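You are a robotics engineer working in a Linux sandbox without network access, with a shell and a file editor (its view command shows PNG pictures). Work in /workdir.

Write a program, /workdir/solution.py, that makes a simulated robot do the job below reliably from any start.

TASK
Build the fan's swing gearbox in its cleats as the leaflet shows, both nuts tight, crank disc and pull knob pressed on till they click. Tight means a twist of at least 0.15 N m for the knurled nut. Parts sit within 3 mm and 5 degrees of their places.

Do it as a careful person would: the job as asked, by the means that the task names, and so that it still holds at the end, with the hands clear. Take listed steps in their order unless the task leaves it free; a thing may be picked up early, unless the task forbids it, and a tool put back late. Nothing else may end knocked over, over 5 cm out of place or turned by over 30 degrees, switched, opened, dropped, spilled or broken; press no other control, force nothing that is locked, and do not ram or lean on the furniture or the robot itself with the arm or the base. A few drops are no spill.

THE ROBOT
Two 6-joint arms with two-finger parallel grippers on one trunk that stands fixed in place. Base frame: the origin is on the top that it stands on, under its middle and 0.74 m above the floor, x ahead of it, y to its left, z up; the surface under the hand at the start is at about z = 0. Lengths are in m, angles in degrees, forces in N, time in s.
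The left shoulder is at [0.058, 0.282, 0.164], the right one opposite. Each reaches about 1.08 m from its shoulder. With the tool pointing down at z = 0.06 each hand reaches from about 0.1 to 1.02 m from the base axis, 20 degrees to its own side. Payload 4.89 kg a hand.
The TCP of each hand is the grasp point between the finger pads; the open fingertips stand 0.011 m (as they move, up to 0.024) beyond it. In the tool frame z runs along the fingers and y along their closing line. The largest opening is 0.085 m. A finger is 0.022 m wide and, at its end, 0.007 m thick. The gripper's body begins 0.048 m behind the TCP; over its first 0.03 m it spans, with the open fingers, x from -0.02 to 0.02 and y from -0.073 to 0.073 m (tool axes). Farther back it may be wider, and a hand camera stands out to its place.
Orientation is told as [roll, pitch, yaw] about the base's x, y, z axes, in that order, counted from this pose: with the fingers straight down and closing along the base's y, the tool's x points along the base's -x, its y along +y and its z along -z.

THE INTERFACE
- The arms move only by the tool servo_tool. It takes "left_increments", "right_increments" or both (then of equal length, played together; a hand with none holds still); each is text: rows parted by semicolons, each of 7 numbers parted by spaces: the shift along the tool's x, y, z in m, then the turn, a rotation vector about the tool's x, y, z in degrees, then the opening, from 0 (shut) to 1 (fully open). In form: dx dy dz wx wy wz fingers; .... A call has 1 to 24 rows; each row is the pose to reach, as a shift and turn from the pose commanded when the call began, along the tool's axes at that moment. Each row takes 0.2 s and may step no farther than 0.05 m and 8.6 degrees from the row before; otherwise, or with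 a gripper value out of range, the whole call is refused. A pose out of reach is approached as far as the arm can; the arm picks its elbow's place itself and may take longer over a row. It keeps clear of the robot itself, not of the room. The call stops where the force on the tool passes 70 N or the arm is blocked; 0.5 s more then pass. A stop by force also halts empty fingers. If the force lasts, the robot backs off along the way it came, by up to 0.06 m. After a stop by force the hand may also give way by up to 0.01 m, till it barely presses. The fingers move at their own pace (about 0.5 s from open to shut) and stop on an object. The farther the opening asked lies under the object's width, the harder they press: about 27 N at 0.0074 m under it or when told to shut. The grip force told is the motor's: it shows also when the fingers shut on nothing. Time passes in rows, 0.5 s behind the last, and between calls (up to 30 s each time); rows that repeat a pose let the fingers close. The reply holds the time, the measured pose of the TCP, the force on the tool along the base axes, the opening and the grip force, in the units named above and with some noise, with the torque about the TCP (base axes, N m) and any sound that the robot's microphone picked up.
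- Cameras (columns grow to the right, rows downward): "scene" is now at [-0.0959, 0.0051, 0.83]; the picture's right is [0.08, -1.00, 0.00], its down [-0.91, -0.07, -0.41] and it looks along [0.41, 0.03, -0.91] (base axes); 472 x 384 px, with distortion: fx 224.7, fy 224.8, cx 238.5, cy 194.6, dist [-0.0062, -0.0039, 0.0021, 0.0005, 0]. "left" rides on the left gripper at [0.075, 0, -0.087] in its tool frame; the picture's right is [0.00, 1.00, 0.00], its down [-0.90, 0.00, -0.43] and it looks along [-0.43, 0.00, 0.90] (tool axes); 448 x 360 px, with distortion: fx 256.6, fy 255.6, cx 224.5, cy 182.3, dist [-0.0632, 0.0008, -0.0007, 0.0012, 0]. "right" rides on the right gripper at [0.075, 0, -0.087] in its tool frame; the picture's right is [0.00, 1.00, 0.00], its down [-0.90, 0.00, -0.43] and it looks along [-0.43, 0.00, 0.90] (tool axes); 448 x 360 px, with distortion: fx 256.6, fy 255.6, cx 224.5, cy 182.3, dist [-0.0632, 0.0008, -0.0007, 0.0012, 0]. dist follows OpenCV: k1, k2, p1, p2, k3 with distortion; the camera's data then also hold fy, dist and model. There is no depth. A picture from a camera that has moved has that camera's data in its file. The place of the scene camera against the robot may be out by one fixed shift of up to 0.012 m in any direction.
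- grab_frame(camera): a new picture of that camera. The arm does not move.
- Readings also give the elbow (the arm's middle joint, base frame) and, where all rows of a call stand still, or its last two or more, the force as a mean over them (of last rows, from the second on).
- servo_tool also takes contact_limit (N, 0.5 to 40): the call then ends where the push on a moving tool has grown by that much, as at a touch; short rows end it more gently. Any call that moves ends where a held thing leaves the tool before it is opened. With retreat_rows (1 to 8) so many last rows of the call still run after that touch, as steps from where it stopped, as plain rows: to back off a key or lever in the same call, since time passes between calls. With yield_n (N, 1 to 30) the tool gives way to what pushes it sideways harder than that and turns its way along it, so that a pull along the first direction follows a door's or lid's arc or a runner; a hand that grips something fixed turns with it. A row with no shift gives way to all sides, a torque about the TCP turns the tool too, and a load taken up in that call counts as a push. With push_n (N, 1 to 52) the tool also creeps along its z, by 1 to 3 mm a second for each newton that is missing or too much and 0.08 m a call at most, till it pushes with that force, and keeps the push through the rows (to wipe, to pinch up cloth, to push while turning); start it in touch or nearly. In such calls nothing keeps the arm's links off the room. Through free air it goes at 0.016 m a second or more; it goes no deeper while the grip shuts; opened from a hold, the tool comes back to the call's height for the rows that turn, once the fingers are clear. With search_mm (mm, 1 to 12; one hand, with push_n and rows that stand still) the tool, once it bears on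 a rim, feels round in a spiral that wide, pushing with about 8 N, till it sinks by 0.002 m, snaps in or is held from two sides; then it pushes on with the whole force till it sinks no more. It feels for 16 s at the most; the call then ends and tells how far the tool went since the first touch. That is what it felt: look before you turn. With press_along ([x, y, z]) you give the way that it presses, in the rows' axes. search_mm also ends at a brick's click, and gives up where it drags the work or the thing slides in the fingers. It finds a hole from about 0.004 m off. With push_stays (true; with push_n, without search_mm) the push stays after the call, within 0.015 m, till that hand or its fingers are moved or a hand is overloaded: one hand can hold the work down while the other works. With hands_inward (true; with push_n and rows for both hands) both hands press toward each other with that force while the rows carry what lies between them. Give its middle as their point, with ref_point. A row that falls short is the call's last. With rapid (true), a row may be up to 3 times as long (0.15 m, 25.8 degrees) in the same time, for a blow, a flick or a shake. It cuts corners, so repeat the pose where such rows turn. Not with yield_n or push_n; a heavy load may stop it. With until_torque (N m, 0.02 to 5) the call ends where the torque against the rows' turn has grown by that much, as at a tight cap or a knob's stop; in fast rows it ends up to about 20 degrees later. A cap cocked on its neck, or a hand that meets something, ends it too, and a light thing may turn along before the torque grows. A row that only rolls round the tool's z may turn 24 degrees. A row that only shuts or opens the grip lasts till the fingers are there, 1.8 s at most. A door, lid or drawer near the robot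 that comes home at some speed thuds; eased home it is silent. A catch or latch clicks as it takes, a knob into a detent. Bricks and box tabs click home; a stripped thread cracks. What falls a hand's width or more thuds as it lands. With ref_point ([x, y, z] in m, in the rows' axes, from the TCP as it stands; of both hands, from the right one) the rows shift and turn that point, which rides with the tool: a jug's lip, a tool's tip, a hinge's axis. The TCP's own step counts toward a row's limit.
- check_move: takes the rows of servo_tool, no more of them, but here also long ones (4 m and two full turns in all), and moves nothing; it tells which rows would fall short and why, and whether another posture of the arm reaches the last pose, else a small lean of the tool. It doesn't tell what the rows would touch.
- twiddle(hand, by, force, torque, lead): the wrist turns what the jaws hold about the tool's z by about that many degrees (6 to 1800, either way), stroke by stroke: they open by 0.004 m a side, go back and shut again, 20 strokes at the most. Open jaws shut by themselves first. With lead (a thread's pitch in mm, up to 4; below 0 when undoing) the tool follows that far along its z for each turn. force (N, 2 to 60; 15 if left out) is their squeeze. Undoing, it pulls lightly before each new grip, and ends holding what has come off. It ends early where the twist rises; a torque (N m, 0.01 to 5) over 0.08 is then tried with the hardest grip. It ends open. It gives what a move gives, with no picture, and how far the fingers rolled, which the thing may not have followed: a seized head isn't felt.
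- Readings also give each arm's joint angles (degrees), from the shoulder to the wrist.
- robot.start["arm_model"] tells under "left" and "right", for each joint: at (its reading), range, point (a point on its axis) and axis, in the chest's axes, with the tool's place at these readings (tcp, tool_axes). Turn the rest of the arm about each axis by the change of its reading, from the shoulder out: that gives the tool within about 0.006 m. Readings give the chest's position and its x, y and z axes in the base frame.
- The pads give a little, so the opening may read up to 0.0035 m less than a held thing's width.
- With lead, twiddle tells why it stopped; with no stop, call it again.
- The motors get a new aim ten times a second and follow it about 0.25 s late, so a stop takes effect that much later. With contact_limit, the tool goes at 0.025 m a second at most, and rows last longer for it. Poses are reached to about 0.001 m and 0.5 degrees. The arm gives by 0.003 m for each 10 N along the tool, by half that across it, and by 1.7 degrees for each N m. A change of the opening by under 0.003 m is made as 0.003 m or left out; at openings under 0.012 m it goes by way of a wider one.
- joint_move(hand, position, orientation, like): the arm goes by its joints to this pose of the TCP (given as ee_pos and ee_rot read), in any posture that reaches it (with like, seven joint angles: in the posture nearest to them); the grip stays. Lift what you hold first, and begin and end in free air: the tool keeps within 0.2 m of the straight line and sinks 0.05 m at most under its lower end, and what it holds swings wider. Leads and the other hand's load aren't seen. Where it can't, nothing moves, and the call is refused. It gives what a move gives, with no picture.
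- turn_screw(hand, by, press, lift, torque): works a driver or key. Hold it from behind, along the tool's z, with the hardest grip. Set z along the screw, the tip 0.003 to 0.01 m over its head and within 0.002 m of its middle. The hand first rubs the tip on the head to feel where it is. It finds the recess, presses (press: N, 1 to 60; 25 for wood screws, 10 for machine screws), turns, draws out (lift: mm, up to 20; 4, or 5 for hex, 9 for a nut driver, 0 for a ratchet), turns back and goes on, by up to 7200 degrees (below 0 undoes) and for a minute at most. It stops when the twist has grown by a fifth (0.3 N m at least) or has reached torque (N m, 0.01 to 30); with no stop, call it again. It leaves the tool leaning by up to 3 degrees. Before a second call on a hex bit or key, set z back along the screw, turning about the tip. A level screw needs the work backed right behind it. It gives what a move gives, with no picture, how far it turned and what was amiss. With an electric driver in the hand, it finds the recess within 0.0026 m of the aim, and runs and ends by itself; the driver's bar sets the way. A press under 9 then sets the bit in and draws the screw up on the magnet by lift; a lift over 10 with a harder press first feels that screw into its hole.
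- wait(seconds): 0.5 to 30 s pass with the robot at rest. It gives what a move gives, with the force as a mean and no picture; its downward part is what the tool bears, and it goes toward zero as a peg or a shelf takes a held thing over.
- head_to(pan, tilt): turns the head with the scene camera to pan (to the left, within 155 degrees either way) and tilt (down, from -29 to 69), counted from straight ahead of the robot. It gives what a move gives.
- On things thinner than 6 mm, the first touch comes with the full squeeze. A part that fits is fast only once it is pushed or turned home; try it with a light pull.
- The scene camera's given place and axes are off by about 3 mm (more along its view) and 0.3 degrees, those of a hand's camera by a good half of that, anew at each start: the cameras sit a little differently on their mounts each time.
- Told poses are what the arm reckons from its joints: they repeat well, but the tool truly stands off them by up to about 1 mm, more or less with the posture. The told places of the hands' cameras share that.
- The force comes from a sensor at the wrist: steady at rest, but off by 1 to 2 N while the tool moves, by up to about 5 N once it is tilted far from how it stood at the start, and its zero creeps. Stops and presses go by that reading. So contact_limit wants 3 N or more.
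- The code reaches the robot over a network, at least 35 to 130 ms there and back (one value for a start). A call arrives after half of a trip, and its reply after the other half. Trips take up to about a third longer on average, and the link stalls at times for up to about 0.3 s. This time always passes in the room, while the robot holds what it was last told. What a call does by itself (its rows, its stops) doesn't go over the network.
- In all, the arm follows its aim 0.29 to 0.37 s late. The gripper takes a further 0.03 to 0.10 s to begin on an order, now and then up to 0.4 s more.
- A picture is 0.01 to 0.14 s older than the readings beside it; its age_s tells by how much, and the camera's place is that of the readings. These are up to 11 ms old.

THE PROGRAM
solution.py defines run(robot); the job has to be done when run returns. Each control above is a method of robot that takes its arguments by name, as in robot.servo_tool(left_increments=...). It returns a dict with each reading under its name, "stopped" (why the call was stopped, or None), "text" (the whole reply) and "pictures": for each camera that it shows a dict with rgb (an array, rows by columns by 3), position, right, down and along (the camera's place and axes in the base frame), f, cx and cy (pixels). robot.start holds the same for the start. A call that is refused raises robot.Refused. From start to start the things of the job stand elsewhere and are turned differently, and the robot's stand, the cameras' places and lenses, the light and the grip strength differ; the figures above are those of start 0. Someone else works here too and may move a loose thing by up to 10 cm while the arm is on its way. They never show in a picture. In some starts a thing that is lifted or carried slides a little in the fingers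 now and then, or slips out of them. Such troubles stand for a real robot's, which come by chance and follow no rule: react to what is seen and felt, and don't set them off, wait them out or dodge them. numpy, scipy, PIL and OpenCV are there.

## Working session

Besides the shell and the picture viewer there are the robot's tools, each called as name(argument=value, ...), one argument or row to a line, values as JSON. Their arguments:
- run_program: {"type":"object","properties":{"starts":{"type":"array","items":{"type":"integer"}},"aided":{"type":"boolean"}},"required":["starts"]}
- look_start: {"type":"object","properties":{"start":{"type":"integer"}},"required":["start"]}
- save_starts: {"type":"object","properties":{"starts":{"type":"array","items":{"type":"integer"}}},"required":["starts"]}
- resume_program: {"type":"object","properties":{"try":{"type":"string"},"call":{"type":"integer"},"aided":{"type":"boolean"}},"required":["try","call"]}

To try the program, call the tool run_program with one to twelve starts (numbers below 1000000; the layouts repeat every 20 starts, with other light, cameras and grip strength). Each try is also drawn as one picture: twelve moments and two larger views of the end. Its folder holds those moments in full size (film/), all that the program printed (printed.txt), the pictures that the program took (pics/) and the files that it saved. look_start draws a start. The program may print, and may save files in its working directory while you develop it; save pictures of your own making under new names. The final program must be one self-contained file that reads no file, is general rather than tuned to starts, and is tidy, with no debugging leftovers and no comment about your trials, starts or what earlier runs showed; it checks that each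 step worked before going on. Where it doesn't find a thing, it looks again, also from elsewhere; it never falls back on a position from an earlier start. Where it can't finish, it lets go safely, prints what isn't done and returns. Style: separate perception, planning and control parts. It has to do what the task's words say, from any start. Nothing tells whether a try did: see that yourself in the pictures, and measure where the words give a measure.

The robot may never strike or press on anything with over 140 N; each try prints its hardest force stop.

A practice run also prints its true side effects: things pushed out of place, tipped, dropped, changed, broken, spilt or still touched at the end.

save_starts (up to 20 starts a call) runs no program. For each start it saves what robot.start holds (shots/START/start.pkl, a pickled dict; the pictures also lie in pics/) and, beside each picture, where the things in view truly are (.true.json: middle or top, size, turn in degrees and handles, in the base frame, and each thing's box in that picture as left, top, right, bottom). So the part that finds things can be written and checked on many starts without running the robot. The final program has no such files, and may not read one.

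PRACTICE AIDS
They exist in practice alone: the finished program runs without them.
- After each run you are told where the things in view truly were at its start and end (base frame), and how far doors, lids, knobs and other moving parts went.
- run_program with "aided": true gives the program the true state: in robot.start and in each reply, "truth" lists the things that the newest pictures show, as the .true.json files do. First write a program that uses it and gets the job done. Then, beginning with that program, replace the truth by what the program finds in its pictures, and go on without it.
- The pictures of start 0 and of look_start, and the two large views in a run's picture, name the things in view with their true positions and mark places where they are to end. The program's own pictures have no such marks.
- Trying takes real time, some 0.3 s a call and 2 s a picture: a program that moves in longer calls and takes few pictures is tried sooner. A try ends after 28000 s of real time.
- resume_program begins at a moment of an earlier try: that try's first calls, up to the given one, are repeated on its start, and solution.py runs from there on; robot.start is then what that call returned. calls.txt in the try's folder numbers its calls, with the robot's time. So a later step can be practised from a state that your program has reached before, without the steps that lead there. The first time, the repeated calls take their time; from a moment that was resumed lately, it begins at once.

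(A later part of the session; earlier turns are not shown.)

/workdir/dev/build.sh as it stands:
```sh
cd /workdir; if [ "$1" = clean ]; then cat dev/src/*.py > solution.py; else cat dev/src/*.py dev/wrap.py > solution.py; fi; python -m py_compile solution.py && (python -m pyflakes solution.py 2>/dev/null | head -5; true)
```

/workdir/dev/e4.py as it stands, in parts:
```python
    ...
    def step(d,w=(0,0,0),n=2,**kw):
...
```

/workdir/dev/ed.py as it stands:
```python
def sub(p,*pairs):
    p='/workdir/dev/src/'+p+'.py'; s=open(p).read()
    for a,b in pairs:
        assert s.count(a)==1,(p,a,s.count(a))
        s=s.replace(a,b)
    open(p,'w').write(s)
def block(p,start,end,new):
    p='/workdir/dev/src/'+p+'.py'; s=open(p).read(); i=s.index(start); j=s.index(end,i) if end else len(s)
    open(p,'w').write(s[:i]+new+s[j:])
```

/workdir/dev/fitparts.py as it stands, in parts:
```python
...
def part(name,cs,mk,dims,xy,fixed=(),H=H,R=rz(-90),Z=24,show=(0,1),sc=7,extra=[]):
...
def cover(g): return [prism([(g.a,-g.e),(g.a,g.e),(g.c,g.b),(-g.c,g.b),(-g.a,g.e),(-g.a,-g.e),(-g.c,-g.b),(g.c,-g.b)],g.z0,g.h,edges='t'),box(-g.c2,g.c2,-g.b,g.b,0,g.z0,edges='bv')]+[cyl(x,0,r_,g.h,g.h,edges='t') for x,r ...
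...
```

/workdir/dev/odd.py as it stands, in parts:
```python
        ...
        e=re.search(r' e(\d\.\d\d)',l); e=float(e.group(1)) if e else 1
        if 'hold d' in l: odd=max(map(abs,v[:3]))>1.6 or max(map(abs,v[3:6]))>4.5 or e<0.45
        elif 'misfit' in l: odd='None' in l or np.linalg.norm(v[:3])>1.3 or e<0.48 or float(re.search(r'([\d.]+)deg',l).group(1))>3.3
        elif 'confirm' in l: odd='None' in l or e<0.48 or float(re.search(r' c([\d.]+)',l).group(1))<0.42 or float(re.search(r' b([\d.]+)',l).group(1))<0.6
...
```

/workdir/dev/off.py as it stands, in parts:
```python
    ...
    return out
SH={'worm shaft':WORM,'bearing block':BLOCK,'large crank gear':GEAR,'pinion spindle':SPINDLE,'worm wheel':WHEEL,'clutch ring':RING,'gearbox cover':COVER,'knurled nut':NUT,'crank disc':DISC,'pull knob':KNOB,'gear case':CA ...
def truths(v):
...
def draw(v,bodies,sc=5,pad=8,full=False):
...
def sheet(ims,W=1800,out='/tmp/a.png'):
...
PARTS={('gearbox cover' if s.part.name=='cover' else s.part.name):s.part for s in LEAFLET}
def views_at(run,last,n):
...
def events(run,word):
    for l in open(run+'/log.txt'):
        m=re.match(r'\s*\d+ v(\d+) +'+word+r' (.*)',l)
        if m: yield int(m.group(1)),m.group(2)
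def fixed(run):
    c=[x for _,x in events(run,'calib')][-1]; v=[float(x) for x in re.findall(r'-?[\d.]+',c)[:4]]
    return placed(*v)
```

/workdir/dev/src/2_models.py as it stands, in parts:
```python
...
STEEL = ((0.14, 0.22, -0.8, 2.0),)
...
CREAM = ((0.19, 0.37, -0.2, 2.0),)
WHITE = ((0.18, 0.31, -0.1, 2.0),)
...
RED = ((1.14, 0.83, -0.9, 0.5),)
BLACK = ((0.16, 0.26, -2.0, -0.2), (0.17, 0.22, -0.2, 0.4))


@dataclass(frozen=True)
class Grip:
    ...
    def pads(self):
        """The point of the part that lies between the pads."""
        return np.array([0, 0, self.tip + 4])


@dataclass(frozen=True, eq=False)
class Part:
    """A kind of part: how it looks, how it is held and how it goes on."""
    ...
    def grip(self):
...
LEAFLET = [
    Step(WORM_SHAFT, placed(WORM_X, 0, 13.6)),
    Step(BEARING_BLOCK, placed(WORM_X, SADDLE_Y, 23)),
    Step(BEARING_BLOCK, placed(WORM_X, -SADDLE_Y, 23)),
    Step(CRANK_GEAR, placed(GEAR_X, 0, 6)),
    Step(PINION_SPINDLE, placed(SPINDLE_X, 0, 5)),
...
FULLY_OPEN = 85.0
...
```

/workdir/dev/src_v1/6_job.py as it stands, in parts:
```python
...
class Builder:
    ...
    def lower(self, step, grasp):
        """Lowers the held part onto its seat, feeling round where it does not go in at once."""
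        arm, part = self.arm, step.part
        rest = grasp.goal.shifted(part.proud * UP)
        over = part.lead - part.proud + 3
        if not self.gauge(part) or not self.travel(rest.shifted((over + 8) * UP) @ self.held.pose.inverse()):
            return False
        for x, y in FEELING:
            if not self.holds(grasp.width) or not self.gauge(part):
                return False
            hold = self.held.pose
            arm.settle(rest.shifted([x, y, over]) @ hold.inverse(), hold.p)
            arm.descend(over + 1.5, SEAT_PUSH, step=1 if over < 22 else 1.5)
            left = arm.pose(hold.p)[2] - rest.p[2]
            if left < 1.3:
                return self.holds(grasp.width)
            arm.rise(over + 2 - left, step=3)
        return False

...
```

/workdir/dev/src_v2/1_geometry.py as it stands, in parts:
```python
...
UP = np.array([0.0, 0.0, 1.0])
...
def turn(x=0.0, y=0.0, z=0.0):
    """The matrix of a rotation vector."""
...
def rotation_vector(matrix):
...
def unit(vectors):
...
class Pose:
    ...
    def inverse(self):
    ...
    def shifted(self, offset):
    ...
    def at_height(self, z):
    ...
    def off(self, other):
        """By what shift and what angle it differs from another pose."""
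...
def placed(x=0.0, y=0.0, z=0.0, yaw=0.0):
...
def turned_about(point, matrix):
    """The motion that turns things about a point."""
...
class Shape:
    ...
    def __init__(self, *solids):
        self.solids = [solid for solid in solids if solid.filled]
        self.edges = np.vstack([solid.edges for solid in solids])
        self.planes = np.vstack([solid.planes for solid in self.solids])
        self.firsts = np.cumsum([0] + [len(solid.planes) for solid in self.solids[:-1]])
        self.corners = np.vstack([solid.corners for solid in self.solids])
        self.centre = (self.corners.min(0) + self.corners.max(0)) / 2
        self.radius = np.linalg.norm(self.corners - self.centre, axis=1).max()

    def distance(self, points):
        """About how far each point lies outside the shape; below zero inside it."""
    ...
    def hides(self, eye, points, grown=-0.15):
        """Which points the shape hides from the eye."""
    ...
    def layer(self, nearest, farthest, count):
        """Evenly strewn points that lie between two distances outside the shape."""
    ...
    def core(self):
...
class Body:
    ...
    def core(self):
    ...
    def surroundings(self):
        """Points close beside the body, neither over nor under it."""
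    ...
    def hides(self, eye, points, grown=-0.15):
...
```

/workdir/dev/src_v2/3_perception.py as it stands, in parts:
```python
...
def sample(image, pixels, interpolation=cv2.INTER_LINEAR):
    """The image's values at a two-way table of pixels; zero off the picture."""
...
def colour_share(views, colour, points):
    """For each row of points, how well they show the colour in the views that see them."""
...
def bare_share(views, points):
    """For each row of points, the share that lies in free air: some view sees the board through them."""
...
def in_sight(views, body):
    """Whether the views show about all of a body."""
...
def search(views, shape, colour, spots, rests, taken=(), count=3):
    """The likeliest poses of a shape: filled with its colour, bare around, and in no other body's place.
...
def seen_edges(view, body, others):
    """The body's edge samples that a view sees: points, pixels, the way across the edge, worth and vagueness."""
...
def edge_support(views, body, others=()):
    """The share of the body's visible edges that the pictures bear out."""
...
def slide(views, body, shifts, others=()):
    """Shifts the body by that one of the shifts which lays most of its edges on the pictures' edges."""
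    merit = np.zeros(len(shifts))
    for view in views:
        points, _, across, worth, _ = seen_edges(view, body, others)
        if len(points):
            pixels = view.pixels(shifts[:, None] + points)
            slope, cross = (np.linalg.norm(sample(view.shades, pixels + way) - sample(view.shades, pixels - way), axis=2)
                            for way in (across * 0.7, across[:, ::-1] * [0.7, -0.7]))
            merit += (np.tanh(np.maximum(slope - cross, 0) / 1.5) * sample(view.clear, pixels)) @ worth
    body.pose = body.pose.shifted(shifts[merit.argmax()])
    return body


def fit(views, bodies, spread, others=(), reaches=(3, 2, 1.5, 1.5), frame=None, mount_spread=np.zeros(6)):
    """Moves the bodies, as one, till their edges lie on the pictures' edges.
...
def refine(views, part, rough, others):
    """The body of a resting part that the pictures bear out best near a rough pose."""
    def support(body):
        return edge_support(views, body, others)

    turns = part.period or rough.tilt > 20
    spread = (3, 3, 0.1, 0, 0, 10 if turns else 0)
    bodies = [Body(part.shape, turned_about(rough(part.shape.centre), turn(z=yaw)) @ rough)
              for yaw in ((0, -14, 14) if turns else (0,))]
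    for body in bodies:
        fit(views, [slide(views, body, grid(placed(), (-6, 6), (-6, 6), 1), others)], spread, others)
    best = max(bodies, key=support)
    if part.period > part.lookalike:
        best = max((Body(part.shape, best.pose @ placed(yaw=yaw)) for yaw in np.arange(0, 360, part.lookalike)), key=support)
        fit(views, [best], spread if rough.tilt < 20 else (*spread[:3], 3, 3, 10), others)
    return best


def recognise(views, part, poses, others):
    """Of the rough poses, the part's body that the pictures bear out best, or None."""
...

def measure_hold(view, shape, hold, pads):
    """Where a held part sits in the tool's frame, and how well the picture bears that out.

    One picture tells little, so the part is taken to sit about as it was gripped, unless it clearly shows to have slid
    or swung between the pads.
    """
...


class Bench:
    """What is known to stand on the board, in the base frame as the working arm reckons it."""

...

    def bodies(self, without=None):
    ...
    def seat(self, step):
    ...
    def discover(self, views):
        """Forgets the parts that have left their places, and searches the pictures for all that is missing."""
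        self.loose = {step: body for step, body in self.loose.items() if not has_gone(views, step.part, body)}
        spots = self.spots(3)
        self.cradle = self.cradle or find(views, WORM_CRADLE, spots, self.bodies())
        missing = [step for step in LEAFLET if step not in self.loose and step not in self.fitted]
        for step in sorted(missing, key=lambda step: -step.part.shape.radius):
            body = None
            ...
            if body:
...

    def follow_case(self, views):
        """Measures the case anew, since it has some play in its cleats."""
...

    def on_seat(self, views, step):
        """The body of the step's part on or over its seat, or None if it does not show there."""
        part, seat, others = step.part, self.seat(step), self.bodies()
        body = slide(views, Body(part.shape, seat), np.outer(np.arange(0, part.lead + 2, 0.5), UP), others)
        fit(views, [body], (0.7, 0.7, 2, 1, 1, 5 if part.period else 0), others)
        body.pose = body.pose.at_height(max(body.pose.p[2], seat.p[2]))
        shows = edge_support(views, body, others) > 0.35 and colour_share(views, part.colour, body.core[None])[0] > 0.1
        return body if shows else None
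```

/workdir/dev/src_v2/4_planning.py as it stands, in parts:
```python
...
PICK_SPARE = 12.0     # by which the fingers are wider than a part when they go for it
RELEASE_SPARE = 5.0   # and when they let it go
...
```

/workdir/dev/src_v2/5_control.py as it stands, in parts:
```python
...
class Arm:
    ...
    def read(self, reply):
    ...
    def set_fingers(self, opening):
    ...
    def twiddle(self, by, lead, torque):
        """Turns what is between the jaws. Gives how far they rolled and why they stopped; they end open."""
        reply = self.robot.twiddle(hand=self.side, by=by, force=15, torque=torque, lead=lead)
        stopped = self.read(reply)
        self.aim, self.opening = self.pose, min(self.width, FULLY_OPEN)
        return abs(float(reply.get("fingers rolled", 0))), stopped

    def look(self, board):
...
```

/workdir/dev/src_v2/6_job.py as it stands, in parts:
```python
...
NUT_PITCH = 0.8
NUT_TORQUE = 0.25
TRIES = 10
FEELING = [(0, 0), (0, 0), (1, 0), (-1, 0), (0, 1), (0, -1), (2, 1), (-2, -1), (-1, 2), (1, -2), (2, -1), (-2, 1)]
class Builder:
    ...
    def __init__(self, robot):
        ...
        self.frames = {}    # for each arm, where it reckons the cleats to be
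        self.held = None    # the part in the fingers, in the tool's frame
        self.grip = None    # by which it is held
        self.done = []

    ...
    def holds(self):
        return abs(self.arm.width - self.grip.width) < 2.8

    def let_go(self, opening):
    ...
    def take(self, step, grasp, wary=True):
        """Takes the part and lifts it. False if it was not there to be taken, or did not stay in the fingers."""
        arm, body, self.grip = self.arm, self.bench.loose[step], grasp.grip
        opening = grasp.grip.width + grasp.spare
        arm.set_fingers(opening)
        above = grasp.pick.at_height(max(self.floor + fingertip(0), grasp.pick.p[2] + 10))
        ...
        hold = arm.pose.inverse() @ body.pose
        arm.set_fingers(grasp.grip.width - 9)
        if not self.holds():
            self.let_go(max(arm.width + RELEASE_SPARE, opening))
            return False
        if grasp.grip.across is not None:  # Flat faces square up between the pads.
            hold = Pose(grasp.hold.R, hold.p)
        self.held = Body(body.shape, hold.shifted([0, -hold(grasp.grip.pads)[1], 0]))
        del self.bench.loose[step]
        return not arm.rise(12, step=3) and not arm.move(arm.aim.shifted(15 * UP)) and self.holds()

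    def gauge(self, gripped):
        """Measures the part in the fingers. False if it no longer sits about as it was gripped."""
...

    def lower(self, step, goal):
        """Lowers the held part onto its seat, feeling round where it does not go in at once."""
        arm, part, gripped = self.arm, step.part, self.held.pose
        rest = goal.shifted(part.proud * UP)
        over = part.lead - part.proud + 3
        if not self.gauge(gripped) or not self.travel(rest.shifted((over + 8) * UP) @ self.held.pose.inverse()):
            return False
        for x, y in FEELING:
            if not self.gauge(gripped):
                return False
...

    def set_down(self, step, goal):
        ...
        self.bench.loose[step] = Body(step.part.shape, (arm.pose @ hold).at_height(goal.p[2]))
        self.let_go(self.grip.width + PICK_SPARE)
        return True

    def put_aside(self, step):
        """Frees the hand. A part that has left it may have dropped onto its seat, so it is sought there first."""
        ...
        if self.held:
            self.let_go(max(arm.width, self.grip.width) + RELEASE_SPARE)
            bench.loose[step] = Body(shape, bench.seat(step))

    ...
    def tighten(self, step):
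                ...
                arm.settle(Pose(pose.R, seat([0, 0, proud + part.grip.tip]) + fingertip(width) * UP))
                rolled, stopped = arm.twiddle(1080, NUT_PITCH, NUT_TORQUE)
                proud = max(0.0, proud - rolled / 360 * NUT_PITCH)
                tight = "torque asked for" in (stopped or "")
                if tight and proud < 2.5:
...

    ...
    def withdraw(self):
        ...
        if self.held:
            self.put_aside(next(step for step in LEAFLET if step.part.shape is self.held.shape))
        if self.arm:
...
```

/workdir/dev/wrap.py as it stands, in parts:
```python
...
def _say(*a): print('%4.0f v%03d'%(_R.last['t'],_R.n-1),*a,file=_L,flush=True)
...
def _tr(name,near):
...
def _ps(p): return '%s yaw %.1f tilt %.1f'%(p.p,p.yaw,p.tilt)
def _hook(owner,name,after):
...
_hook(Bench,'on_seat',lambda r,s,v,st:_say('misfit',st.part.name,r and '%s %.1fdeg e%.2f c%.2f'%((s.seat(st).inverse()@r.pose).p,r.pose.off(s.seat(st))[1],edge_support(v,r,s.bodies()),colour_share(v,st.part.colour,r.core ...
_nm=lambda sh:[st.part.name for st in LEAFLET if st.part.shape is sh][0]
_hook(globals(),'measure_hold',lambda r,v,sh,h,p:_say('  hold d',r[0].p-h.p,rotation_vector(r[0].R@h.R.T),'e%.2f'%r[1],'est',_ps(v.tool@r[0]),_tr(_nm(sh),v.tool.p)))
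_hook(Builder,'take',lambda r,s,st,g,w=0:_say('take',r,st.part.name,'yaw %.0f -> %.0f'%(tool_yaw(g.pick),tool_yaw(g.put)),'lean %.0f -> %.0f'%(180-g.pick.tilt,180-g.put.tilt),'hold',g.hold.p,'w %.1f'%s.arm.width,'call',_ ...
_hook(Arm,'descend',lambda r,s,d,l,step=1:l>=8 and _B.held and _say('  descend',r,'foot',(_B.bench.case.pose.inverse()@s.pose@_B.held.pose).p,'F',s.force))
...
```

View /tmp/a.png

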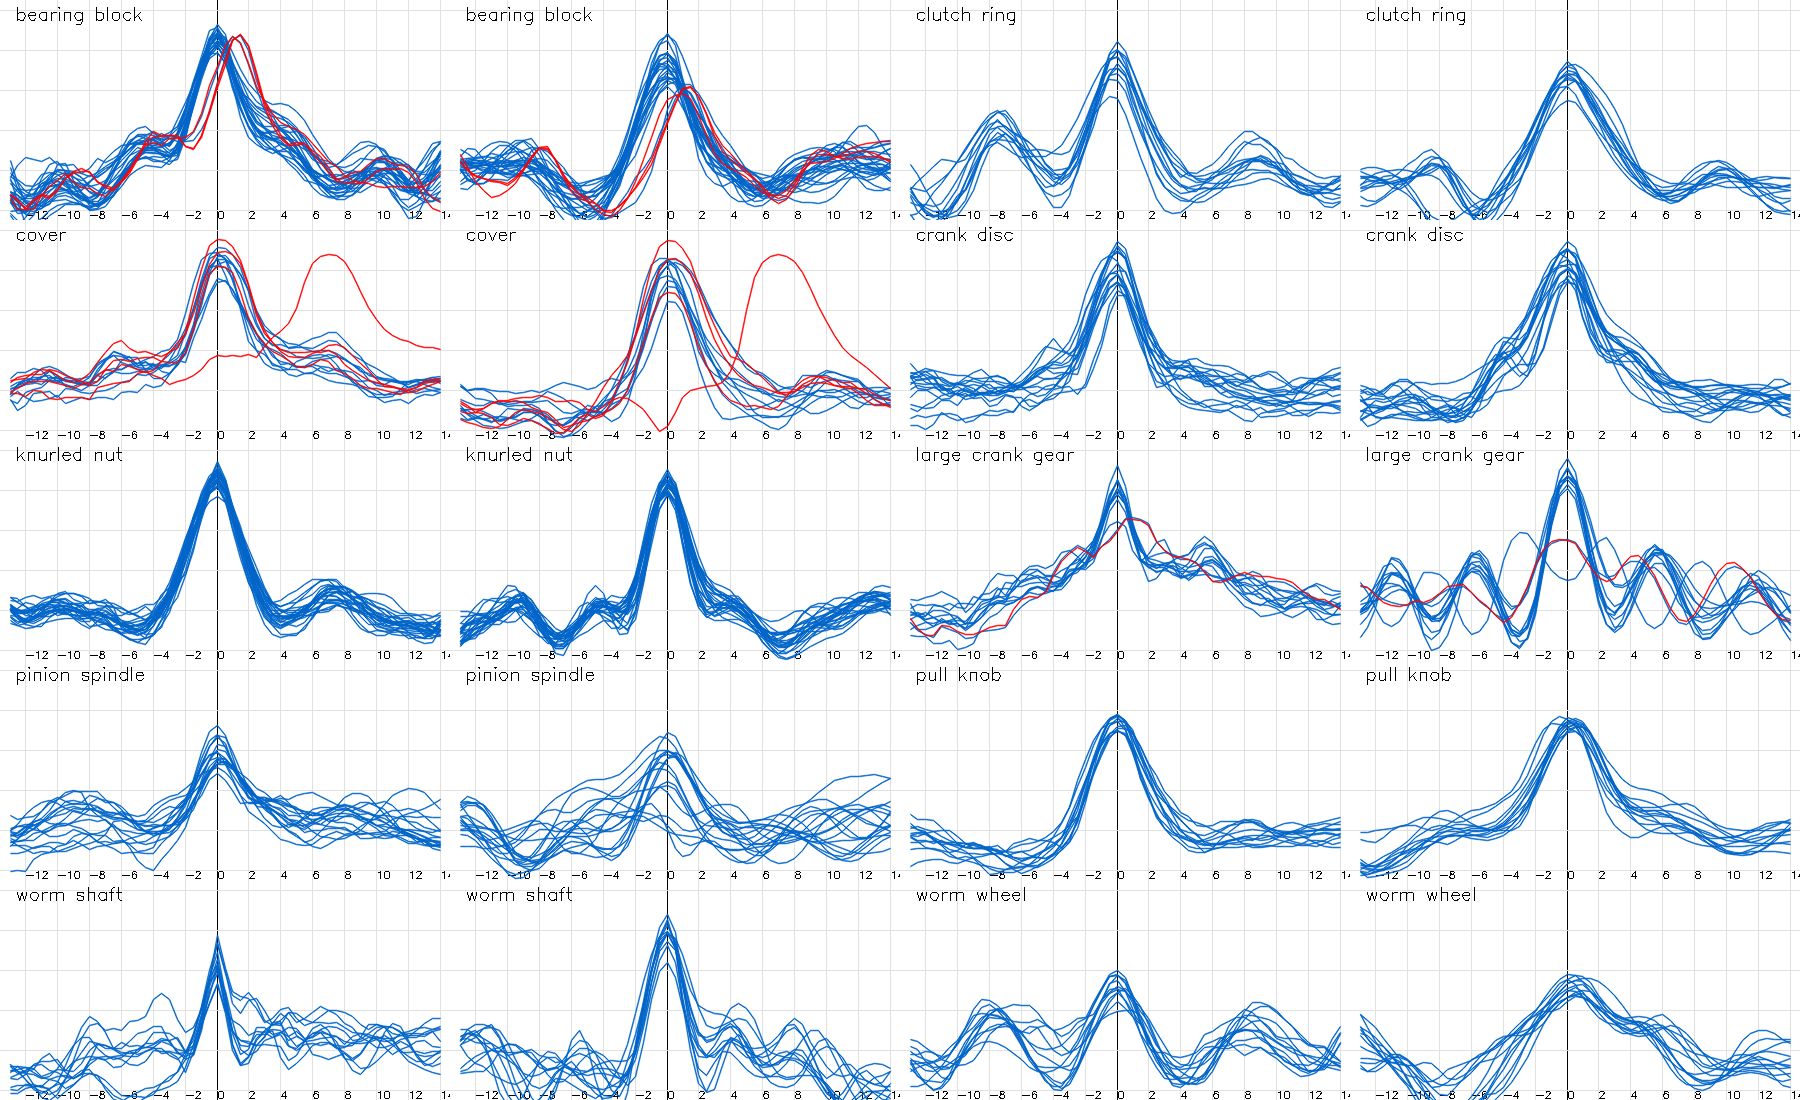

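```bash
cd /workdir && python - <<'E'
exec(open('dev/ed.py').read())
sub('1_geometry',
("""        self.radius = np.linalg.norm(self.corners - self.centre, axis=1).max()
""","""        self.radius = np.linalg.norm(self.corners - self.centre, axis=1).max()
        self.bulk = np.ptp(self.corners, axis=0).prod()
"""))
block('3_perception','def measure_hold(','class Bench:','''class Load:
    """A part in the fingers, as a picture shows it before it is lifted. Its poses are in the tool's frame."""

    def __init__(self, view, step, grip, pose):
        self.step, self.shape, self.grip, self.slid = step, step.part.shape, grip, 0.0
        body = Body(self.shape, view.tool @ pose)
        fit([view], [body], (0.25, 0.1, 0, 0.7, 0.25, 0.2), frame=view.tool @ placed(*pose(grip.pads)))
        self.gripped = view.tool.inverse() @ body.pose
        face = np.vstack([self.shape.layer(-0.4, 0.4, 1500), self.shape.edges[:, :3]])
        self.face = self.gripped(face[~self.shape.hides(body.pose.inverse()(view.pose.p), face, -0.5)])
        self.pattern, self.shown = self.contrasts(view, np.zeros(1))

    @property
    def pose(self):
        return self.gripped.shifted([0, 0, self.slid])

    def contrasts(self, view, slides):
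        """For each slide along the fingers: the picture's contrast at the part's face, and where that is in sight."""
        points = view.tool(self.face + slides[:, None, None] * UP)
        pixels = view.pixels(points)
        way = 0.8 * unit(view.pixels(points + view.tool.R[:, 2]) - pixels)
        slope = np.linalg.norm(sample(view.shades, pixels + way) - sample(view.shades, pixels - way), axis=2)
        return np.tanh(slope / 2), sample(view.clear, pixels) > 0.99

    def follow(self, view):
        """Measures how far the part has slid since, by the look that it had then. False if it is not recognised."""
        slides = np.arange(-8, 14, 0.25)
        pattern, shown = self.contrasts(view, slides)
        shown = shown & self.shown
        then, now = (unit(shown * (values - np.sum(values * shown, axis=1, keepdims=True)
                                   / np.maximum(shown.sum(axis=1, keepdims=True), 1))) for values in (self.pattern, pattern))
        match = np.sum(then * now, axis=1)
        best = np.argmax(match - 0.08 * (np.abs(slides - self.slid) > 2.5))
        if match[best] > 0.2:
            self.slid = slides[best]
        return match[best] > 0.2


''')
sub('3_perception',("key=lambda step: -step.part.shape.radius):","key=lambda step: -step.part.shape.bulk):"),
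('''"""Forgets the parts that have left their places, and searches the pictures for all that is missing."""''',
'''"""Forgets the parts that have left their places, and searches the pictures for all that is missing.

        The bulkiest come first, since a small part's model may fit into a larger part of like colour.
        """'''))
sub('5_control',
('''        """Turns what is between the jaws. Gives how far they rolled and why they stopped; they end open."""
        reply = self.robot.twiddle(hand=self.side, by=by, force=15, torque=torque, lead=lead)
        stopped = self.read(reply)
        self.aim, self.opening = self.pose, min(self.width, FULLY_OPEN)
        return abs(float(reply.get("fingers rolled", 0))), stopped
''','''        """Turns what is between the jaws, which end open. Gives how far they rolled and the twist that stopped them."""
        reply = self.robot.twiddle(hand=self.side, by=by, force=15, torque=torque, lead=lead)
        stopped = self.read(reply) or ""
        self.aim, self.opening = self.pose, min(self.width, FULLY_OPEN)
        told = re.search(r"([\\d.]+) N m", stopped)
        twist = torque if "torque asked for" in stopped else float(told.group(1)) if told else 0.0
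        return abs(float(reply.get("fingers rolled", 0))), twist
'''))
sub('6_job',
("NUT_TORQUE = 0.25\n","NUT_TORQUE = 0.25   # N m aimed at\nNUT_TIGHT = 0.19    # N m that will do, with a margin over what is asked\nMAX_SLIDE = 3.0     # in the fingers, beyond which a part is set down and taken anew\n"),
("""        self.held = None    # the part in the fingers, in the tool's frame
        self.grip = None    # by which it is held
""","""        self.held = None    # the load of the working arm
"""),
("""        return abs(self.arm.width - self.grip.width) < 2.8
""","""        return self.held.grip.fits(self.arm.width)
"""),
("""        arm, body, self.grip = self.arm, self.bench.loose[step], grasp.grip
        opening = grasp.grip.width + grasp.spare
""","""        arm, body, grip = self.arm, self.bench.loose[step], grasp.grip
        opening = grip.width + grasp.spare
"""),
("""        arm.set_fingers(grasp.grip.width - 9)
        if not self.holds():""","""        arm.set_fingers(grip.width - 9)
        if not grip.fits(arm.width):"""),
("""        if grasp.grip.across is not None:""","""        if grip.across is not None:"""),
("""        self.held = Body(body.shape, hold.shifted([0, -hold(grasp.grip.pads)[1], 0]))
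""","""        self.held = Load(self.look(), step, grip, hold.shifted([0, -hold(grip.pads)[1], 0]))
"""),
("""        arm, part, gripped = self.arm, step.part, self.held.pose
""","""        arm, part = self.arm, step.part
"""),
("if not self.gauge(gripped) or not self.travel","if not self.holds_well() or not self.travel"),
("            if not self.gauge(gripped):","            if not self.holds_well():"),
("self.let_go(self.grip.width + PICK_SPARE)","self.let_go(self.held.grip.width + PICK_SPARE)"),
("self.let_go(max(arm.width, self.grip.width) + RELEASE_SPARE)","self.let_go(max(arm.width, self.held.grip.width) + RELEASE_SPARE)"),
("""                rolled, stopped = arm.twiddle(1080, NUT_PITCH, NUT_TORQUE)""","""                rolled, twist = arm.twiddle(1080, NUT_PITCH, NUT_TORQUE)"""),
("""tight = "torque asked for" in (stopped or "")""","tight = twist >= NUT_TIGHT"),
("self.put_aside(next(step for step in LEAFLET if step.part.shape is self.held.shape))","self.put_aside(self.held.step)"),
)
block('6_job','    def gauge(','    def lower(','''    def holds_well(self):
        """Whether the part still sits in the fingers about as it was gripped."""
        return self.holds() and self.held.follow(self.look()) and abs(self.held.slid) < MAX_SLIDE

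''')
sub('2_models',
('''        return np.array([0, 0, self.tip + 4])
''','''        return np.array([0, 0, self.tip + 4])

    def fits(self, opening):
        return abs(opening - self.width) < 2.8
'''))
s=open('dev/wrap.py').read()
i=s.index("_nm=lambda"); j=s.index("_hook(Builder,'take'")
s=s[:i]+'''def _fo(r,s,v):
    p,w=s.contrasts(v,np.array([s.slid])); w=(w&s.shown)[0]
    _say('  slid',r,s.slid,'m%.2f'%np.corrcoef(p[0,w],s.pattern[0,w])[0,1],'est',_ps(v.tool@s.pose),_tr(s.step.part.name,v.tool.p))
_hook(Load,'follow',_fo)
_hook(Load,'__init__',lambda r,s,v,st,g,h:_say('  load d',s.gripped.p-h.p,rotation_vector(s.gripped.R@h.R.T),'e%.2f'%edge_support([v],Body(s.shape,v.tool@s.gripped)),'est',_ps(v.tool@s.pose),_tr(st.part.name,v.tool.p)))
'''+s[j:]
open('dev/wrap.py','w').write(s)
s=open('dev/odd.py').read()
s=s.replace("""        if 'hold d' in l: odd=max(map(abs,v[:3]))>1.6 or max(map(abs,v[3:6]))>4.5 or e<0.45
""","""        if 'load d' in l: odd=max(map(abs,v[:3]))>1.0 or max(map(abs,v[3:6]))>3 or e<0.45
        elif ' slid ' in l:
            m=re.search(r'slid (\\S+) (\\S+) m(\\S+)',l); odd=m.group(1)!='True' or abs(float(m.group(2)))>0.7 or not float(m.group(3))>0.35
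            t=re.search(r'TRUE.* z(\\d+)',l); odd|=bool(t) and abs(float(t.group(1))-v[2])>2
        elif 'misfit knurled' in l and 'None' not in l and np.hypot(*v[:2])<1.3 and 4<v[2]<6 and e>.5: odd=False
""")
open('dev/odd.py','w').write(s)
E
sh dev/build.sh; cat > /tmp/s1.py <<'E'
exec(open('/workdir/dev/off.py').read())
# on_seat: present against absent
rows={}
for run in sorted(glob.glob('runs/020*')):
    ev=[];last=None
    for l in open(run+'/log.txt'):
        m=re.match(r'\s*\d+ v(\d+) +(misfit|built) (.*)',l)
        if m and m.group(2)=='misfit': last=int(m.group(1))
        if m and m.group(2)=='built': ev.append(last)
    cal=[x for _,x in events(run,'calib')]; F={s:placed(*[float(x) for x in re.findall(r'-?[\d.]+',c)[:4]]) for s,c in zip(('right','left'),cal)}
    for i,k in enumerate(ev):
        V=views_at(run,k,3)
        for j in(i,i+1):
            if j>11: continue
            b=Bench(F[V[0].side]); b.fitted={s:Body(s.part.shape,b.seat(s)) for s in LEAFLET[:j]}; b.follow_case(V)
            st=LEAFLET[j]; part,seat,others=st.part,b.seat(st),b.bodies()
            body = slide(V, Body(part.shape, seat), np.outer(np.arange(0, part.lead + 2, 0.5), UP), others)
            fit(V, [body], (0.7, 0.7, 2, 1, 1, 5 if part.period else 0), others)
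            body.pose = body.pose.at_height(max(body.pose.p[2], seat.p[2]))
            rows.setdefault((j,j==i),[]).append((edge_support(V,body,others),colour_share(V,part.colour,body.core[None])[0],*body.pose.off(seat)))
for (j,pres),r in sorted(rows.items()):
    r=np.array(r); print('%-17s'%LEAFLET[j].part.name,'present' if pres else 'absent ','e %.2f-%.2f c %.2f-%.2f shift %.1f-%.1f ang %.1f-%.1f'%tuple(np.column_stack([r.min(0),r.max(0)]).ravel()), '' if pres else 'FALSE+ %d'%np.sum((r[:,0]>.35)&(r[:,1]>.1)))
E
python /tmp/s1.py
```

```text
worm shaft        present e 0.65-0.76 c 0.55-0.77 shift 0.1-0.9 ang 0.1-1.0 
bearing block     absent  e 0.23-0.33 c 0.04-0.09 shift 0.3-4.1 ang 0.3-2.6 FALSE+ 0
bearing block     present e 0.53-0.72 c 0.76-0.81 shift 0.5-0.8 ang 0.4-1.0 
bearing block     absent  e 0.29-0.44 c 0.01-0.02 shift 0.4-3.5 ang 0.5-2.4 FALSE+ 0
bearing block     present e 0.53-0.71 c 0.70-0.82 shift 0.2-0.9 ang 0.4-1.1 
large crank gear  absent  e 0.16-0.27 c 0.38-0.74 shift 8.7-10.7 ang 0.1-1.3 FALSE+ 0
large crank gear  present e 0.65-0.78 c 0.87-0.94 shift 0.2-0.7 ang 0.0-0.4 
pinion spindle    absent  e 0.22-0.34 c 0.44-0.76 shift 0.0-6.9 ang 0.1-0.8 FALSE+ 0
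pinion spindle    present e 0.66-0.77 c 0.68-0.81 shift 0.1-1.4 ang 0.2-1.1 
worm wheel        absent  e 0.28-0.42 c 0.00-0.00 shift 1.4-25.3 ang 0.1-0.5 FALSE+ 0
worm wheel        present e 0.52-0.76 c 0.62-0.73 shift 0.2-4.8 ang 0.1-0.9 
clutch ring       absent  e 0.33-0.44 c 0.00-0.00 shift 0.5-4.6 ang 0.0-0.5 FALSE+ 0
clutch ring       present e 0.45-0.76 c 0.61-0.70 shift 0.1-0.6 ang 0.1-0.7 
cover             absent  e 0.27-0.37 c 0.29-0.35 shift 0.1-0.6 ang 0.3-1.9 FALSE+ 2
cover             present e 0.68-0.79 c 0.60-0.76 shift 0.6-1.0 ang 0.1-0.5 
knurled nut       absent  e 0.07-0.12 c 0.04-0.20 shift 0.4-10.6 ang 0.0-0.3 FALSE+ 0
knurled nut       present e 0.75-0.82 c 0.62-0.86 shift 0.3-0.8 ang 0.4-0.9 
knurled nut       absent  e 0.09-0.25 c 0.04-0.14 shift 0.2-9.0 ang 0.1-0.4 FALSE+ 0
knurled nut       present e 0.68-0.79 c 0.55-0.72 shift 0.2-0.8 ang 0.1-1.4 
crank disc        absent  e 0.12-0.18 c 0.04-0.10 shift 9.1-11.2 ang 0.2-3.7 FALSE+ 0
crank disc        present e 0.59-0.78 c 0.49-0.79 shift 0.3-0.7 ang 0.3-3.4 
pull knob         absent  e 0.10-0.19 c 0.26-0.44 shift 0.4-2.8 ang 0.6-1.4 FALSE+ 0
pull knob         present e 0.62-0.75 c 0.55-0.73 shift 0.4-1.0 ang 0.4-0.7 
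```

```bash
cd /workdir && python - <<'E'
exec(open('dev/ed.py').read())
block('3_perception','    def on_seat(',None,'''    def on_seat(self, views, step):
        """The body of the step's part on or over its seat, or None if it does not show there."""
        part, seat, others = step.part, self.seat(step), self.bodies()
        bodies = [Body(part.shape, seat) for _ in range(2)]
        slide(views, bodies[1], np.outer(np.arange(0, part.lead + 2, 0.5), UP), others)
        for body in bodies:
            fit(views, [body], (0.7, 0.7, 2, 1, 1, 5 if part.period else 0), others)
            body.pose = body.pose.at_height(max(body.pose.p[2], seat.p[2]))
        edges = [edge_support(views, body, others) for body in bodies]
        body = bodies[int(edges[1] > edges[0] + 0.03)]
        coloured = colour_share(views, part.colour, body.core[None])[0] > 0.25
        return body if coloured and max(edges) > (0.5 if part.colour in PALE else 0.33) else None


''')
sub('3_perception',("        points, _, across, worth, _ = seen_edges(view, body, others)\n","        points, _, across, worth, vague = seen_edges(view, body, others)\n"),
("* sample(view.clear, pixels)) @ worth\n","* sample(view.clear, pixels)) @ (worth / vague)\n"))
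sub('2_models',("BLACK = ((0.16, 0.26, -2.0, -0.2), (0.17, 0.22, -0.2, 0.4))\n","BLACK = ((0.16, 0.26, -2.0, -0.2), (0.17, 0.22, -0.2, 0.4))\nPALE = (STEEL, CREAM, WHITE)  # These hardly stand out from the case and its cover.\n"))
s=open('/tmp/s1.py').read()
i=s.index("            body = slide("); j=s.index("for (j,pres)")
s=s[:i]+'''            body=b.on_seat(V,st)
            rows.setdefault((j,j==i),[]).append((edge_support(V,body,others),colour_share(V,part.colour,body.core[None])[0],*body.pose.off(seat)) if body else (np.nan,)*4)
for (j,pres),r in sorted(rows.items()):
    r=np.array(r); n=np.isfinite(r[:,0]); r=r[n]
    if pres or n.any(): print('%-17s'%LEAFLET[j].part.name,'present' if pres else 'absent ',n.sum(),'e %.2f-%.2f c %.2f-%.2f shift %.1f-%.1f ang %.1f-%.1f'%tuple(np.column_stack([r.min(0),r.max(0)]).ravel()))
'''
open('/tmp/s1.py','w').write(s)
E
cat > /tmp/s2.py <<'E'
exec(open('/workdir/dev/off.py').read())
# every close look: each kind of part tried on what is really there
import collections
err=collections.defaultdict(list); cross=collections.Counter()
for run in sorted(glob.glob('runs/020*')):
    cal=[x for _,x in events(run,'calib')]; F={s:placed(*[float(x) for x in re.findall(r'-?[\d.]+',c)[:4]]) for s,c in zip(('right','left'),cal)}
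    for k,x in events(run,'confirm'):
        m=re.match(r'(.*) (\d) \[(.*?)\] yaw (\S+)',x)
        if not m: continue
        name=m.group(1); V=views_at(run,k,int(m.group(2))); p=placed(*[float(t) for t in m.group(3).split()],float(m.group(4)))
        for n,part in PARTS.items():
            if part.name==name:
                b=recognise(V,part,[p.shifted([2,-2,0])@placed(yaw=5)],[])
                err[name].append(b.pose.off(p)[0] if b else 99)
            elif name!='worm shaft':
                b=recognise(V,part,[placed(*p.p,y) for y in((0,60,120) if part.period else (0,))],[])
                if b: cross[name,'taken for',n]+=1
for n,e in err.items(): print(n,len(e),np.round(np.sort(e)[-3:],1))
print(cross)
E
python /tmp/s1.py & python /tmp/s2.py; wait
```

```text
worm shaft        present 12 e 0.65-0.76 c 0.55-0.77 shift 0.1-0.9 ang 0.1-1.0
bearing block     present 12 e 0.53-0.72 c 0.76-0.81 shift 0.5-0.8 ang 0.4-1.0
bearing block     present 12 e 0.53-0.71 c 0.70-0.82 shift 0.2-0.9 ang 0.4-1.1
large crank gear  present 12 e 0.65-0.78 c 0.87-0.94 shift 0.2-0.7 ang 0.0-0.4
pinion spindle    present 12 e 0.66-0.76 c 0.67-0.81 shift 0.1-1.3 ang 0.2-1.1
worm wheel        present 12 e 0.53-0.76 c 0.67-0.73 shift 0.2-0.6 ang 0.2-0.9
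clutch ring       present 12 e 0.45-0.76 c 0.61-0.70 shift 0.1-0.6 ang 0.1-0.7
cover             present 12 e 0.68-0.78 c 0.60-0.76 shift 0.6-1.0 ang 0.1-0.5
knurled nut       present 12 e 0.75-0.82 c 0.62-0.86 shift 0.3-0.8 ang 0.4-0.9
knurled nut       present 12 e 0.68-0.79 c 0.55-0.72 shift 0.2-0.8 ang 0.1-1.4
crank disc        present 12 e 0.58-0.77 c 0.49-0.79 shift 0.3-0.7 ang 0.3-3.4
pull knob         present 12 e 0.62-0.75 c 0.55-0.73 shift 0.4-1.0 ang 0.4-0.7
worm shaft 12 [3.  3.1 3.8]
bearing block 27 [0.1 0.1 0.1]
large crank gear 13 [0.1 0.1 0.1]
pinion spindle 15 [0.1 0.1 0.2]
worm wheel 15 [0.1 0.1 0.1]
clutch ring 15 [0.1 0.1 0.2]
cover 13 [ 0.9 99.  99. ]
knurled nut 36 [0.1 0.1 0.1]
crank disc 16 [0.2 0.2 0.2]
pull knob 12 [0.1 0.1 0.1]
Counter({('knurled nut', 'taken for', 'bearing block'): 1})
```

```bash
cd /workdir && cat > /tmp/s3.py <<'E'
exec(open('/workdir/dev/off.py').read())
ims=[]
for run in sorted(glob.glob('runs/020*')):
    for k,x in events(run,'confirm'):
        m=re.match(r'(.*) (\d) \[(.*?)\] yaw (\S+)',x)
        if not m or m.group(1) not in('worm shaft','cover'): continue
        name=m.group(1); V=views_at(run,k,int(m.group(2))); p=placed(*[float(t) for t in m.group(3).split()],float(m.group(4)))
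        part=PARTS['gearbox cover' if name=='cover' else name]
        b=refine(V,part,p.shifted([2,-2,0])@placed(yaw=5),[]); b0=Body(part.shape,p)
        d=(p.inverse()@b.pose)
        if b.pose.off(p)[0]>0.7 or name=='cover':
            print(run,name,d.p,'%.1f'%d.yaw,'e %.2f (was %.2f) c %.2f b %.2f'%(edge_support(V,b),edge_support(V,b0),colour_share(V,part.colour,b.core[None])[0],bare_share(V,b.surroundings()[None])[0]),in_sight(V,b))
            if name!='cover' and len(ims)<6: ims+=[draw(v,[b],sc=3) for v in V]
sheet(ims)
E
python /tmp/s3.py
```

```text
runs/020_start1 worm shaft [ 3.12 -0.01 -0.02] 5.4 e 0.46 (was 0.69) c 0.60 b 0.74 True
runs/020_start1 cover [ 0.05 -2.09  0.06] 3.1 e 0.32 (was 0.79) c 0.62 b 0.66 True
runs/020_start1 cover [ 0.06 -1.82  0.07] 2.9 e 0.33 (was 0.81) c 0.67 b 0.68 True
runs/020_start11 worm shaft [ 2.59 -0.2   0.03] 5.2 e 0.45 (was 0.60) c 0.61 b 0.71 True
runs/020_start11 cover [ 0.03 -0.04  0.03] 0.0 e 0.83 (was 0.83) c 0.72 b 0.64 True
runs/020_start13 worm shaft [ 2.84 -0.41  0.02] 5.3 e 0.43 (was 0.64) c 0.62 b 0.71 True
runs/020_start13 cover [ 0.04 -0.04 -0.04] -0.0 e 0.79 (was 0.78) c 0.69 b 0.65 True
runs/020_start14 worm shaft [ 2.71 -0.1   0.03] 5.3 e 0.45 (was 0.60) c 0.59 b 0.71 True
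runs/020_start14 cover [ 0.04 -0.03 -0.  ] 0.0 e 0.78 (was 0.78) c 0.70 b 0.66 True
runs/020_start15 worm shaft [ 2.86 -0.04  0.03] 4.9 e 0.46 (was 0.69) c 0.67 b 0.70 True
runs/020_start15 cover [0.04 0.01 0.02] -0.0 e 0.84 (was 0.84) c 0.70 b 0.67 True
runs/020_start16 worm shaft [3.84 0.05 0.02] -7.5 e 0.42 (was 0.66) c 0.65 b 0.70 True
runs/020_start16 cover [ 0.   -0.03 -0.02] 0.1 e 0.88 (was 0.87) c 0.69 b 0.63 True
runs/020_start17 worm shaft [ 2.95 -0.12  0.04] 5.3 e 0.47 (was 0.63) c 0.61 b 0.72 True
runs/020_start17 cover [ 0.03 -0.04 -0.  ] 0.0 e 0.80 (was 0.80) c 0.74 b 0.68 True
runs/020_start18 worm shaft [ 2.73 -0.14  0.03] 5.3 e 0.47 (was 0.69) c 0.65 b 0.70 True
runs/020_start18 cover [-0.01 -0.    0.01] -0.0 e 0.79 (was 0.79) c 0.77 b 0.68 True
runs/020_start19 worm shaft [ 2.84 -0.04  0.03] 5.3 e 0.50 (was 0.68) c 0.66 b 0.71 True
runs/020_start19 cover [-0.01 -0.01 -0.01] 0.0 e 0.91 (was 0.91) c 0.77 b 0.66 True
runs/020_start3 worm shaft [ 2.95 -0.32  0.01] 5.0 e 0.46 (was 0.68) c 0.63 b 0.71 True
runs/020_start3 cover [ 0.01 -0.87  0.08] 1.5 e 0.46 (was 0.85) c 0.68 b 0.64 True
runs/020_start4 worm shaft [ 2.88 -0.24  0.05] 5.1 e 0.44 (was 0.67) c 0.65 b 0.70 True
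runs/020_start4 cover [ 0.03 -0.01  0.02] -0.0 e 0.84 (was 0.84) c 0.75 b 0.68 True
runs/020_start6 worm shaft [ 2.77 -0.31  0.03] 5.3 e 0.44 (was 0.65) c 0.65 b 0.70 True
runs/020_start6 cover [-0.04  0.02  0.05] 0.0 e 0.82 (was 0.82) c 0.77 b 0.67 True
```

View /tmp/a.png

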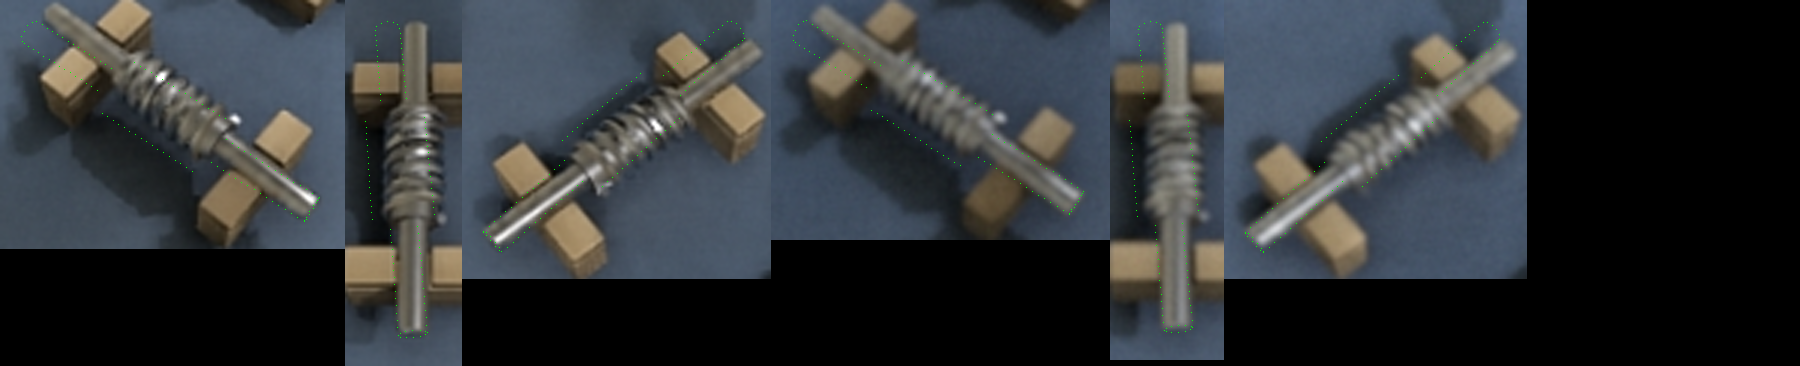

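```bash
cd /workdir && python - <<'E'
exec(open('dev/ed.py').read())
sub('3_perception',("""    bodies = [Body(part.shape, turned_about(rough(part.shape.centre), turn(z=yaw)) @ rough)
              for yaw in ((0, -14, 14) if turns else (0,))]
""","""    yaws = np.arange(-2, 3) * min(8, 150 / part.shape.radius) if turns else [0]
    bodies = [Body(part.shape, turned_about(rough(part.shape.centre), turn(z=yaw)) @ rough) for yaw in yaws]
"""))
E
python /tmp/s3.py | awk '{print $1,$2,$3,$4,$5,$6,$7,$8,$9,$10,$11,$12}' | head -30; ls; ls runs | head -30; ls dev; ls runs/00[1-3]*/ | head -60
```

```text
runs/020_start1 cover [-0.02 -0.03 0.01] -0.0 e 0.80 (was 0.79) c 0.64
runs/020_start1 cover [-0.02 0. 0.04] 0.0 e 0.81 (was 0.81) c 0.68
runs/020_start11 cover [ 0.03 -0.04 0.02] 0.0 e 0.83 (was 0.83) c
runs/020_start13 cover [ 0.04 -0.04 -0.05] -0.0 e 0.79 (was 0.78) c
runs/020_start14 cover [ 0.04 -0.04 0.02] 0.0 e 0.78 (was 0.78) c
runs/020_start15 cover [0.04 0. 0.03] -0.0 e 0.84 (was 0.84) c 0.70
runs/020_start16 cover [ 0. -0.03 -0.01] 0.0 e 0.88 (was 0.87) c
runs/020_start17 cover [ 0.03 -0.04 -0. ] 0.0 e 0.80 (was 0.80)
runs/020_start18 cover [-0.01 -0. 0.02] -0.0 e 0.79 (was 0.79) c 0.77
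runs/020_start19 cover [-0.01 -0.01 -0.01] 0.0 e 0.91 (was 0.91) c 0.77
runs/020_start3 cover [ 0.01 -0.02 0. ] 0.0 e 0.85 (was 0.85)
runs/020_start4 cover [ 0.03 -0.01 0. ] -0.0 e 0.84 (was 0.84)
runs/020_start6 cover [-0.04 0.02 0.05] 0.0 e 0.82 (was 0.82) c 0.77
__pycache__
dev
pics
runs
shots
solution.py
start0
002_start1
003_start0
004_start0
005_start0
006_start0
007_start0
008_start0
009_start0
010_start0
011_start0
012_start0
013_start0
014_start0
015_start0
016_start1
016_start3
016_start4
016_start7
017_start4
018_start1
018_start2
018_start3
019_start10
019_start11
019_start12
019_start5
019_start6
019_start7
019_start8
019_start9
base.py
build.sh
common.py
e1.py
e10.py
e11.py
e12.py
e2.py
e3.py
e4.py
e5.py
e6.py
e7.py
e8.py
e9.py
ed.py
fitcase.py
fitparts.py
geo.py
mont.py
odd.py
off.py
plot.py
src
src_v1
src_v2
wrap.py
runs/002_start1/:
pics

runs/003_start0/:
calls.txt
film
film.png
leaf0.pkl
leaf1.pkl
leaf2.pkl
leaf3.pkl
leaf4.pkl
leaf5.pkl
leaf6.pkl
leaf7.pkl
leaf8.pkl
pics
printed.txt
solution.pyTraceback (most recent call last):
  File "/tmp/s3.py", line 14, in <module>
    sheet(ims)
    ~~~~~^^^^^
  File "<string>", line 32, in sheet
ValueError: max() iterable argument is empty
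```

```bash
cd /workdir && ls runs/003_start0/pics runs/004_start0 runs/004_start0/pics; python dev/mont.py /tmp/a.png 1.3 3 180 runs/003_start0/pics/*left*.png runs/003_start0/pics/*right*.png 2>&1 | tail -1
```

```text
runs/003_start0/pics:
000_left.json
000_left.png
000_right.json
000_right.png
000_scene.json
000_scene.png
003_right.json
003_right.png
006_right.json
006_right.png
008_right.json
008_right.png
010_right.json
010_right.png
013_right.json
013_right.png
015_right.json
015_right.png
017_right.json
017_right.png
020_right.json
020_right.png
022_right.json
022_right.png
023_right.json
023_right.png

runs/004_start0:
calls.txt
case0.pkl
case1.pkl
case2.pkl
case3.pkl
case4.pkl
case5.pkl
cover0.pkl
cover1.pkl
cover2.pkl
film
film.png
gear0.pkl
gear1.pkl
gear2.pkl
knob0.pkl
knob1.pkl
knob2.pkl
knob3.pkl
pics
printed.txt
solution.py
wheel0.pkl
wheel1.pkl
wheel2.pkl
worm0.pkl
worm1.pkl
worm2.pkl
worm3.pkl

runs/004_start0/pics:
000_left.json
000_left.png
000_right.json
000_right.png
000_scene.json
000_scene.png
007_left.json
007_left.png
012_left.json
012_left.png
017_left.json
017_left.png
021_left.json
021_left.png
026_left.json
026_left.png
031_left.json
031_left.png
036_left.json
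036_left.png
040_left.json
040_left.png
045_left.json
045_left.png
050_left.json
050_left.png
055_left.json
055_left.png
060_left.json
060_left.png
064_left.json
064_left.png
069_left.json
069_left.png
074_left.json
074_left.png
079_left.json
079_left.png
086_right.json
086_right.png
091_right.json
091_right.png
096_right.json
096_right.png
101_right.json
101_right.png
106_right.json
106_right.png
110_right.json
110_right.png
115_right.json
115_right.png
```

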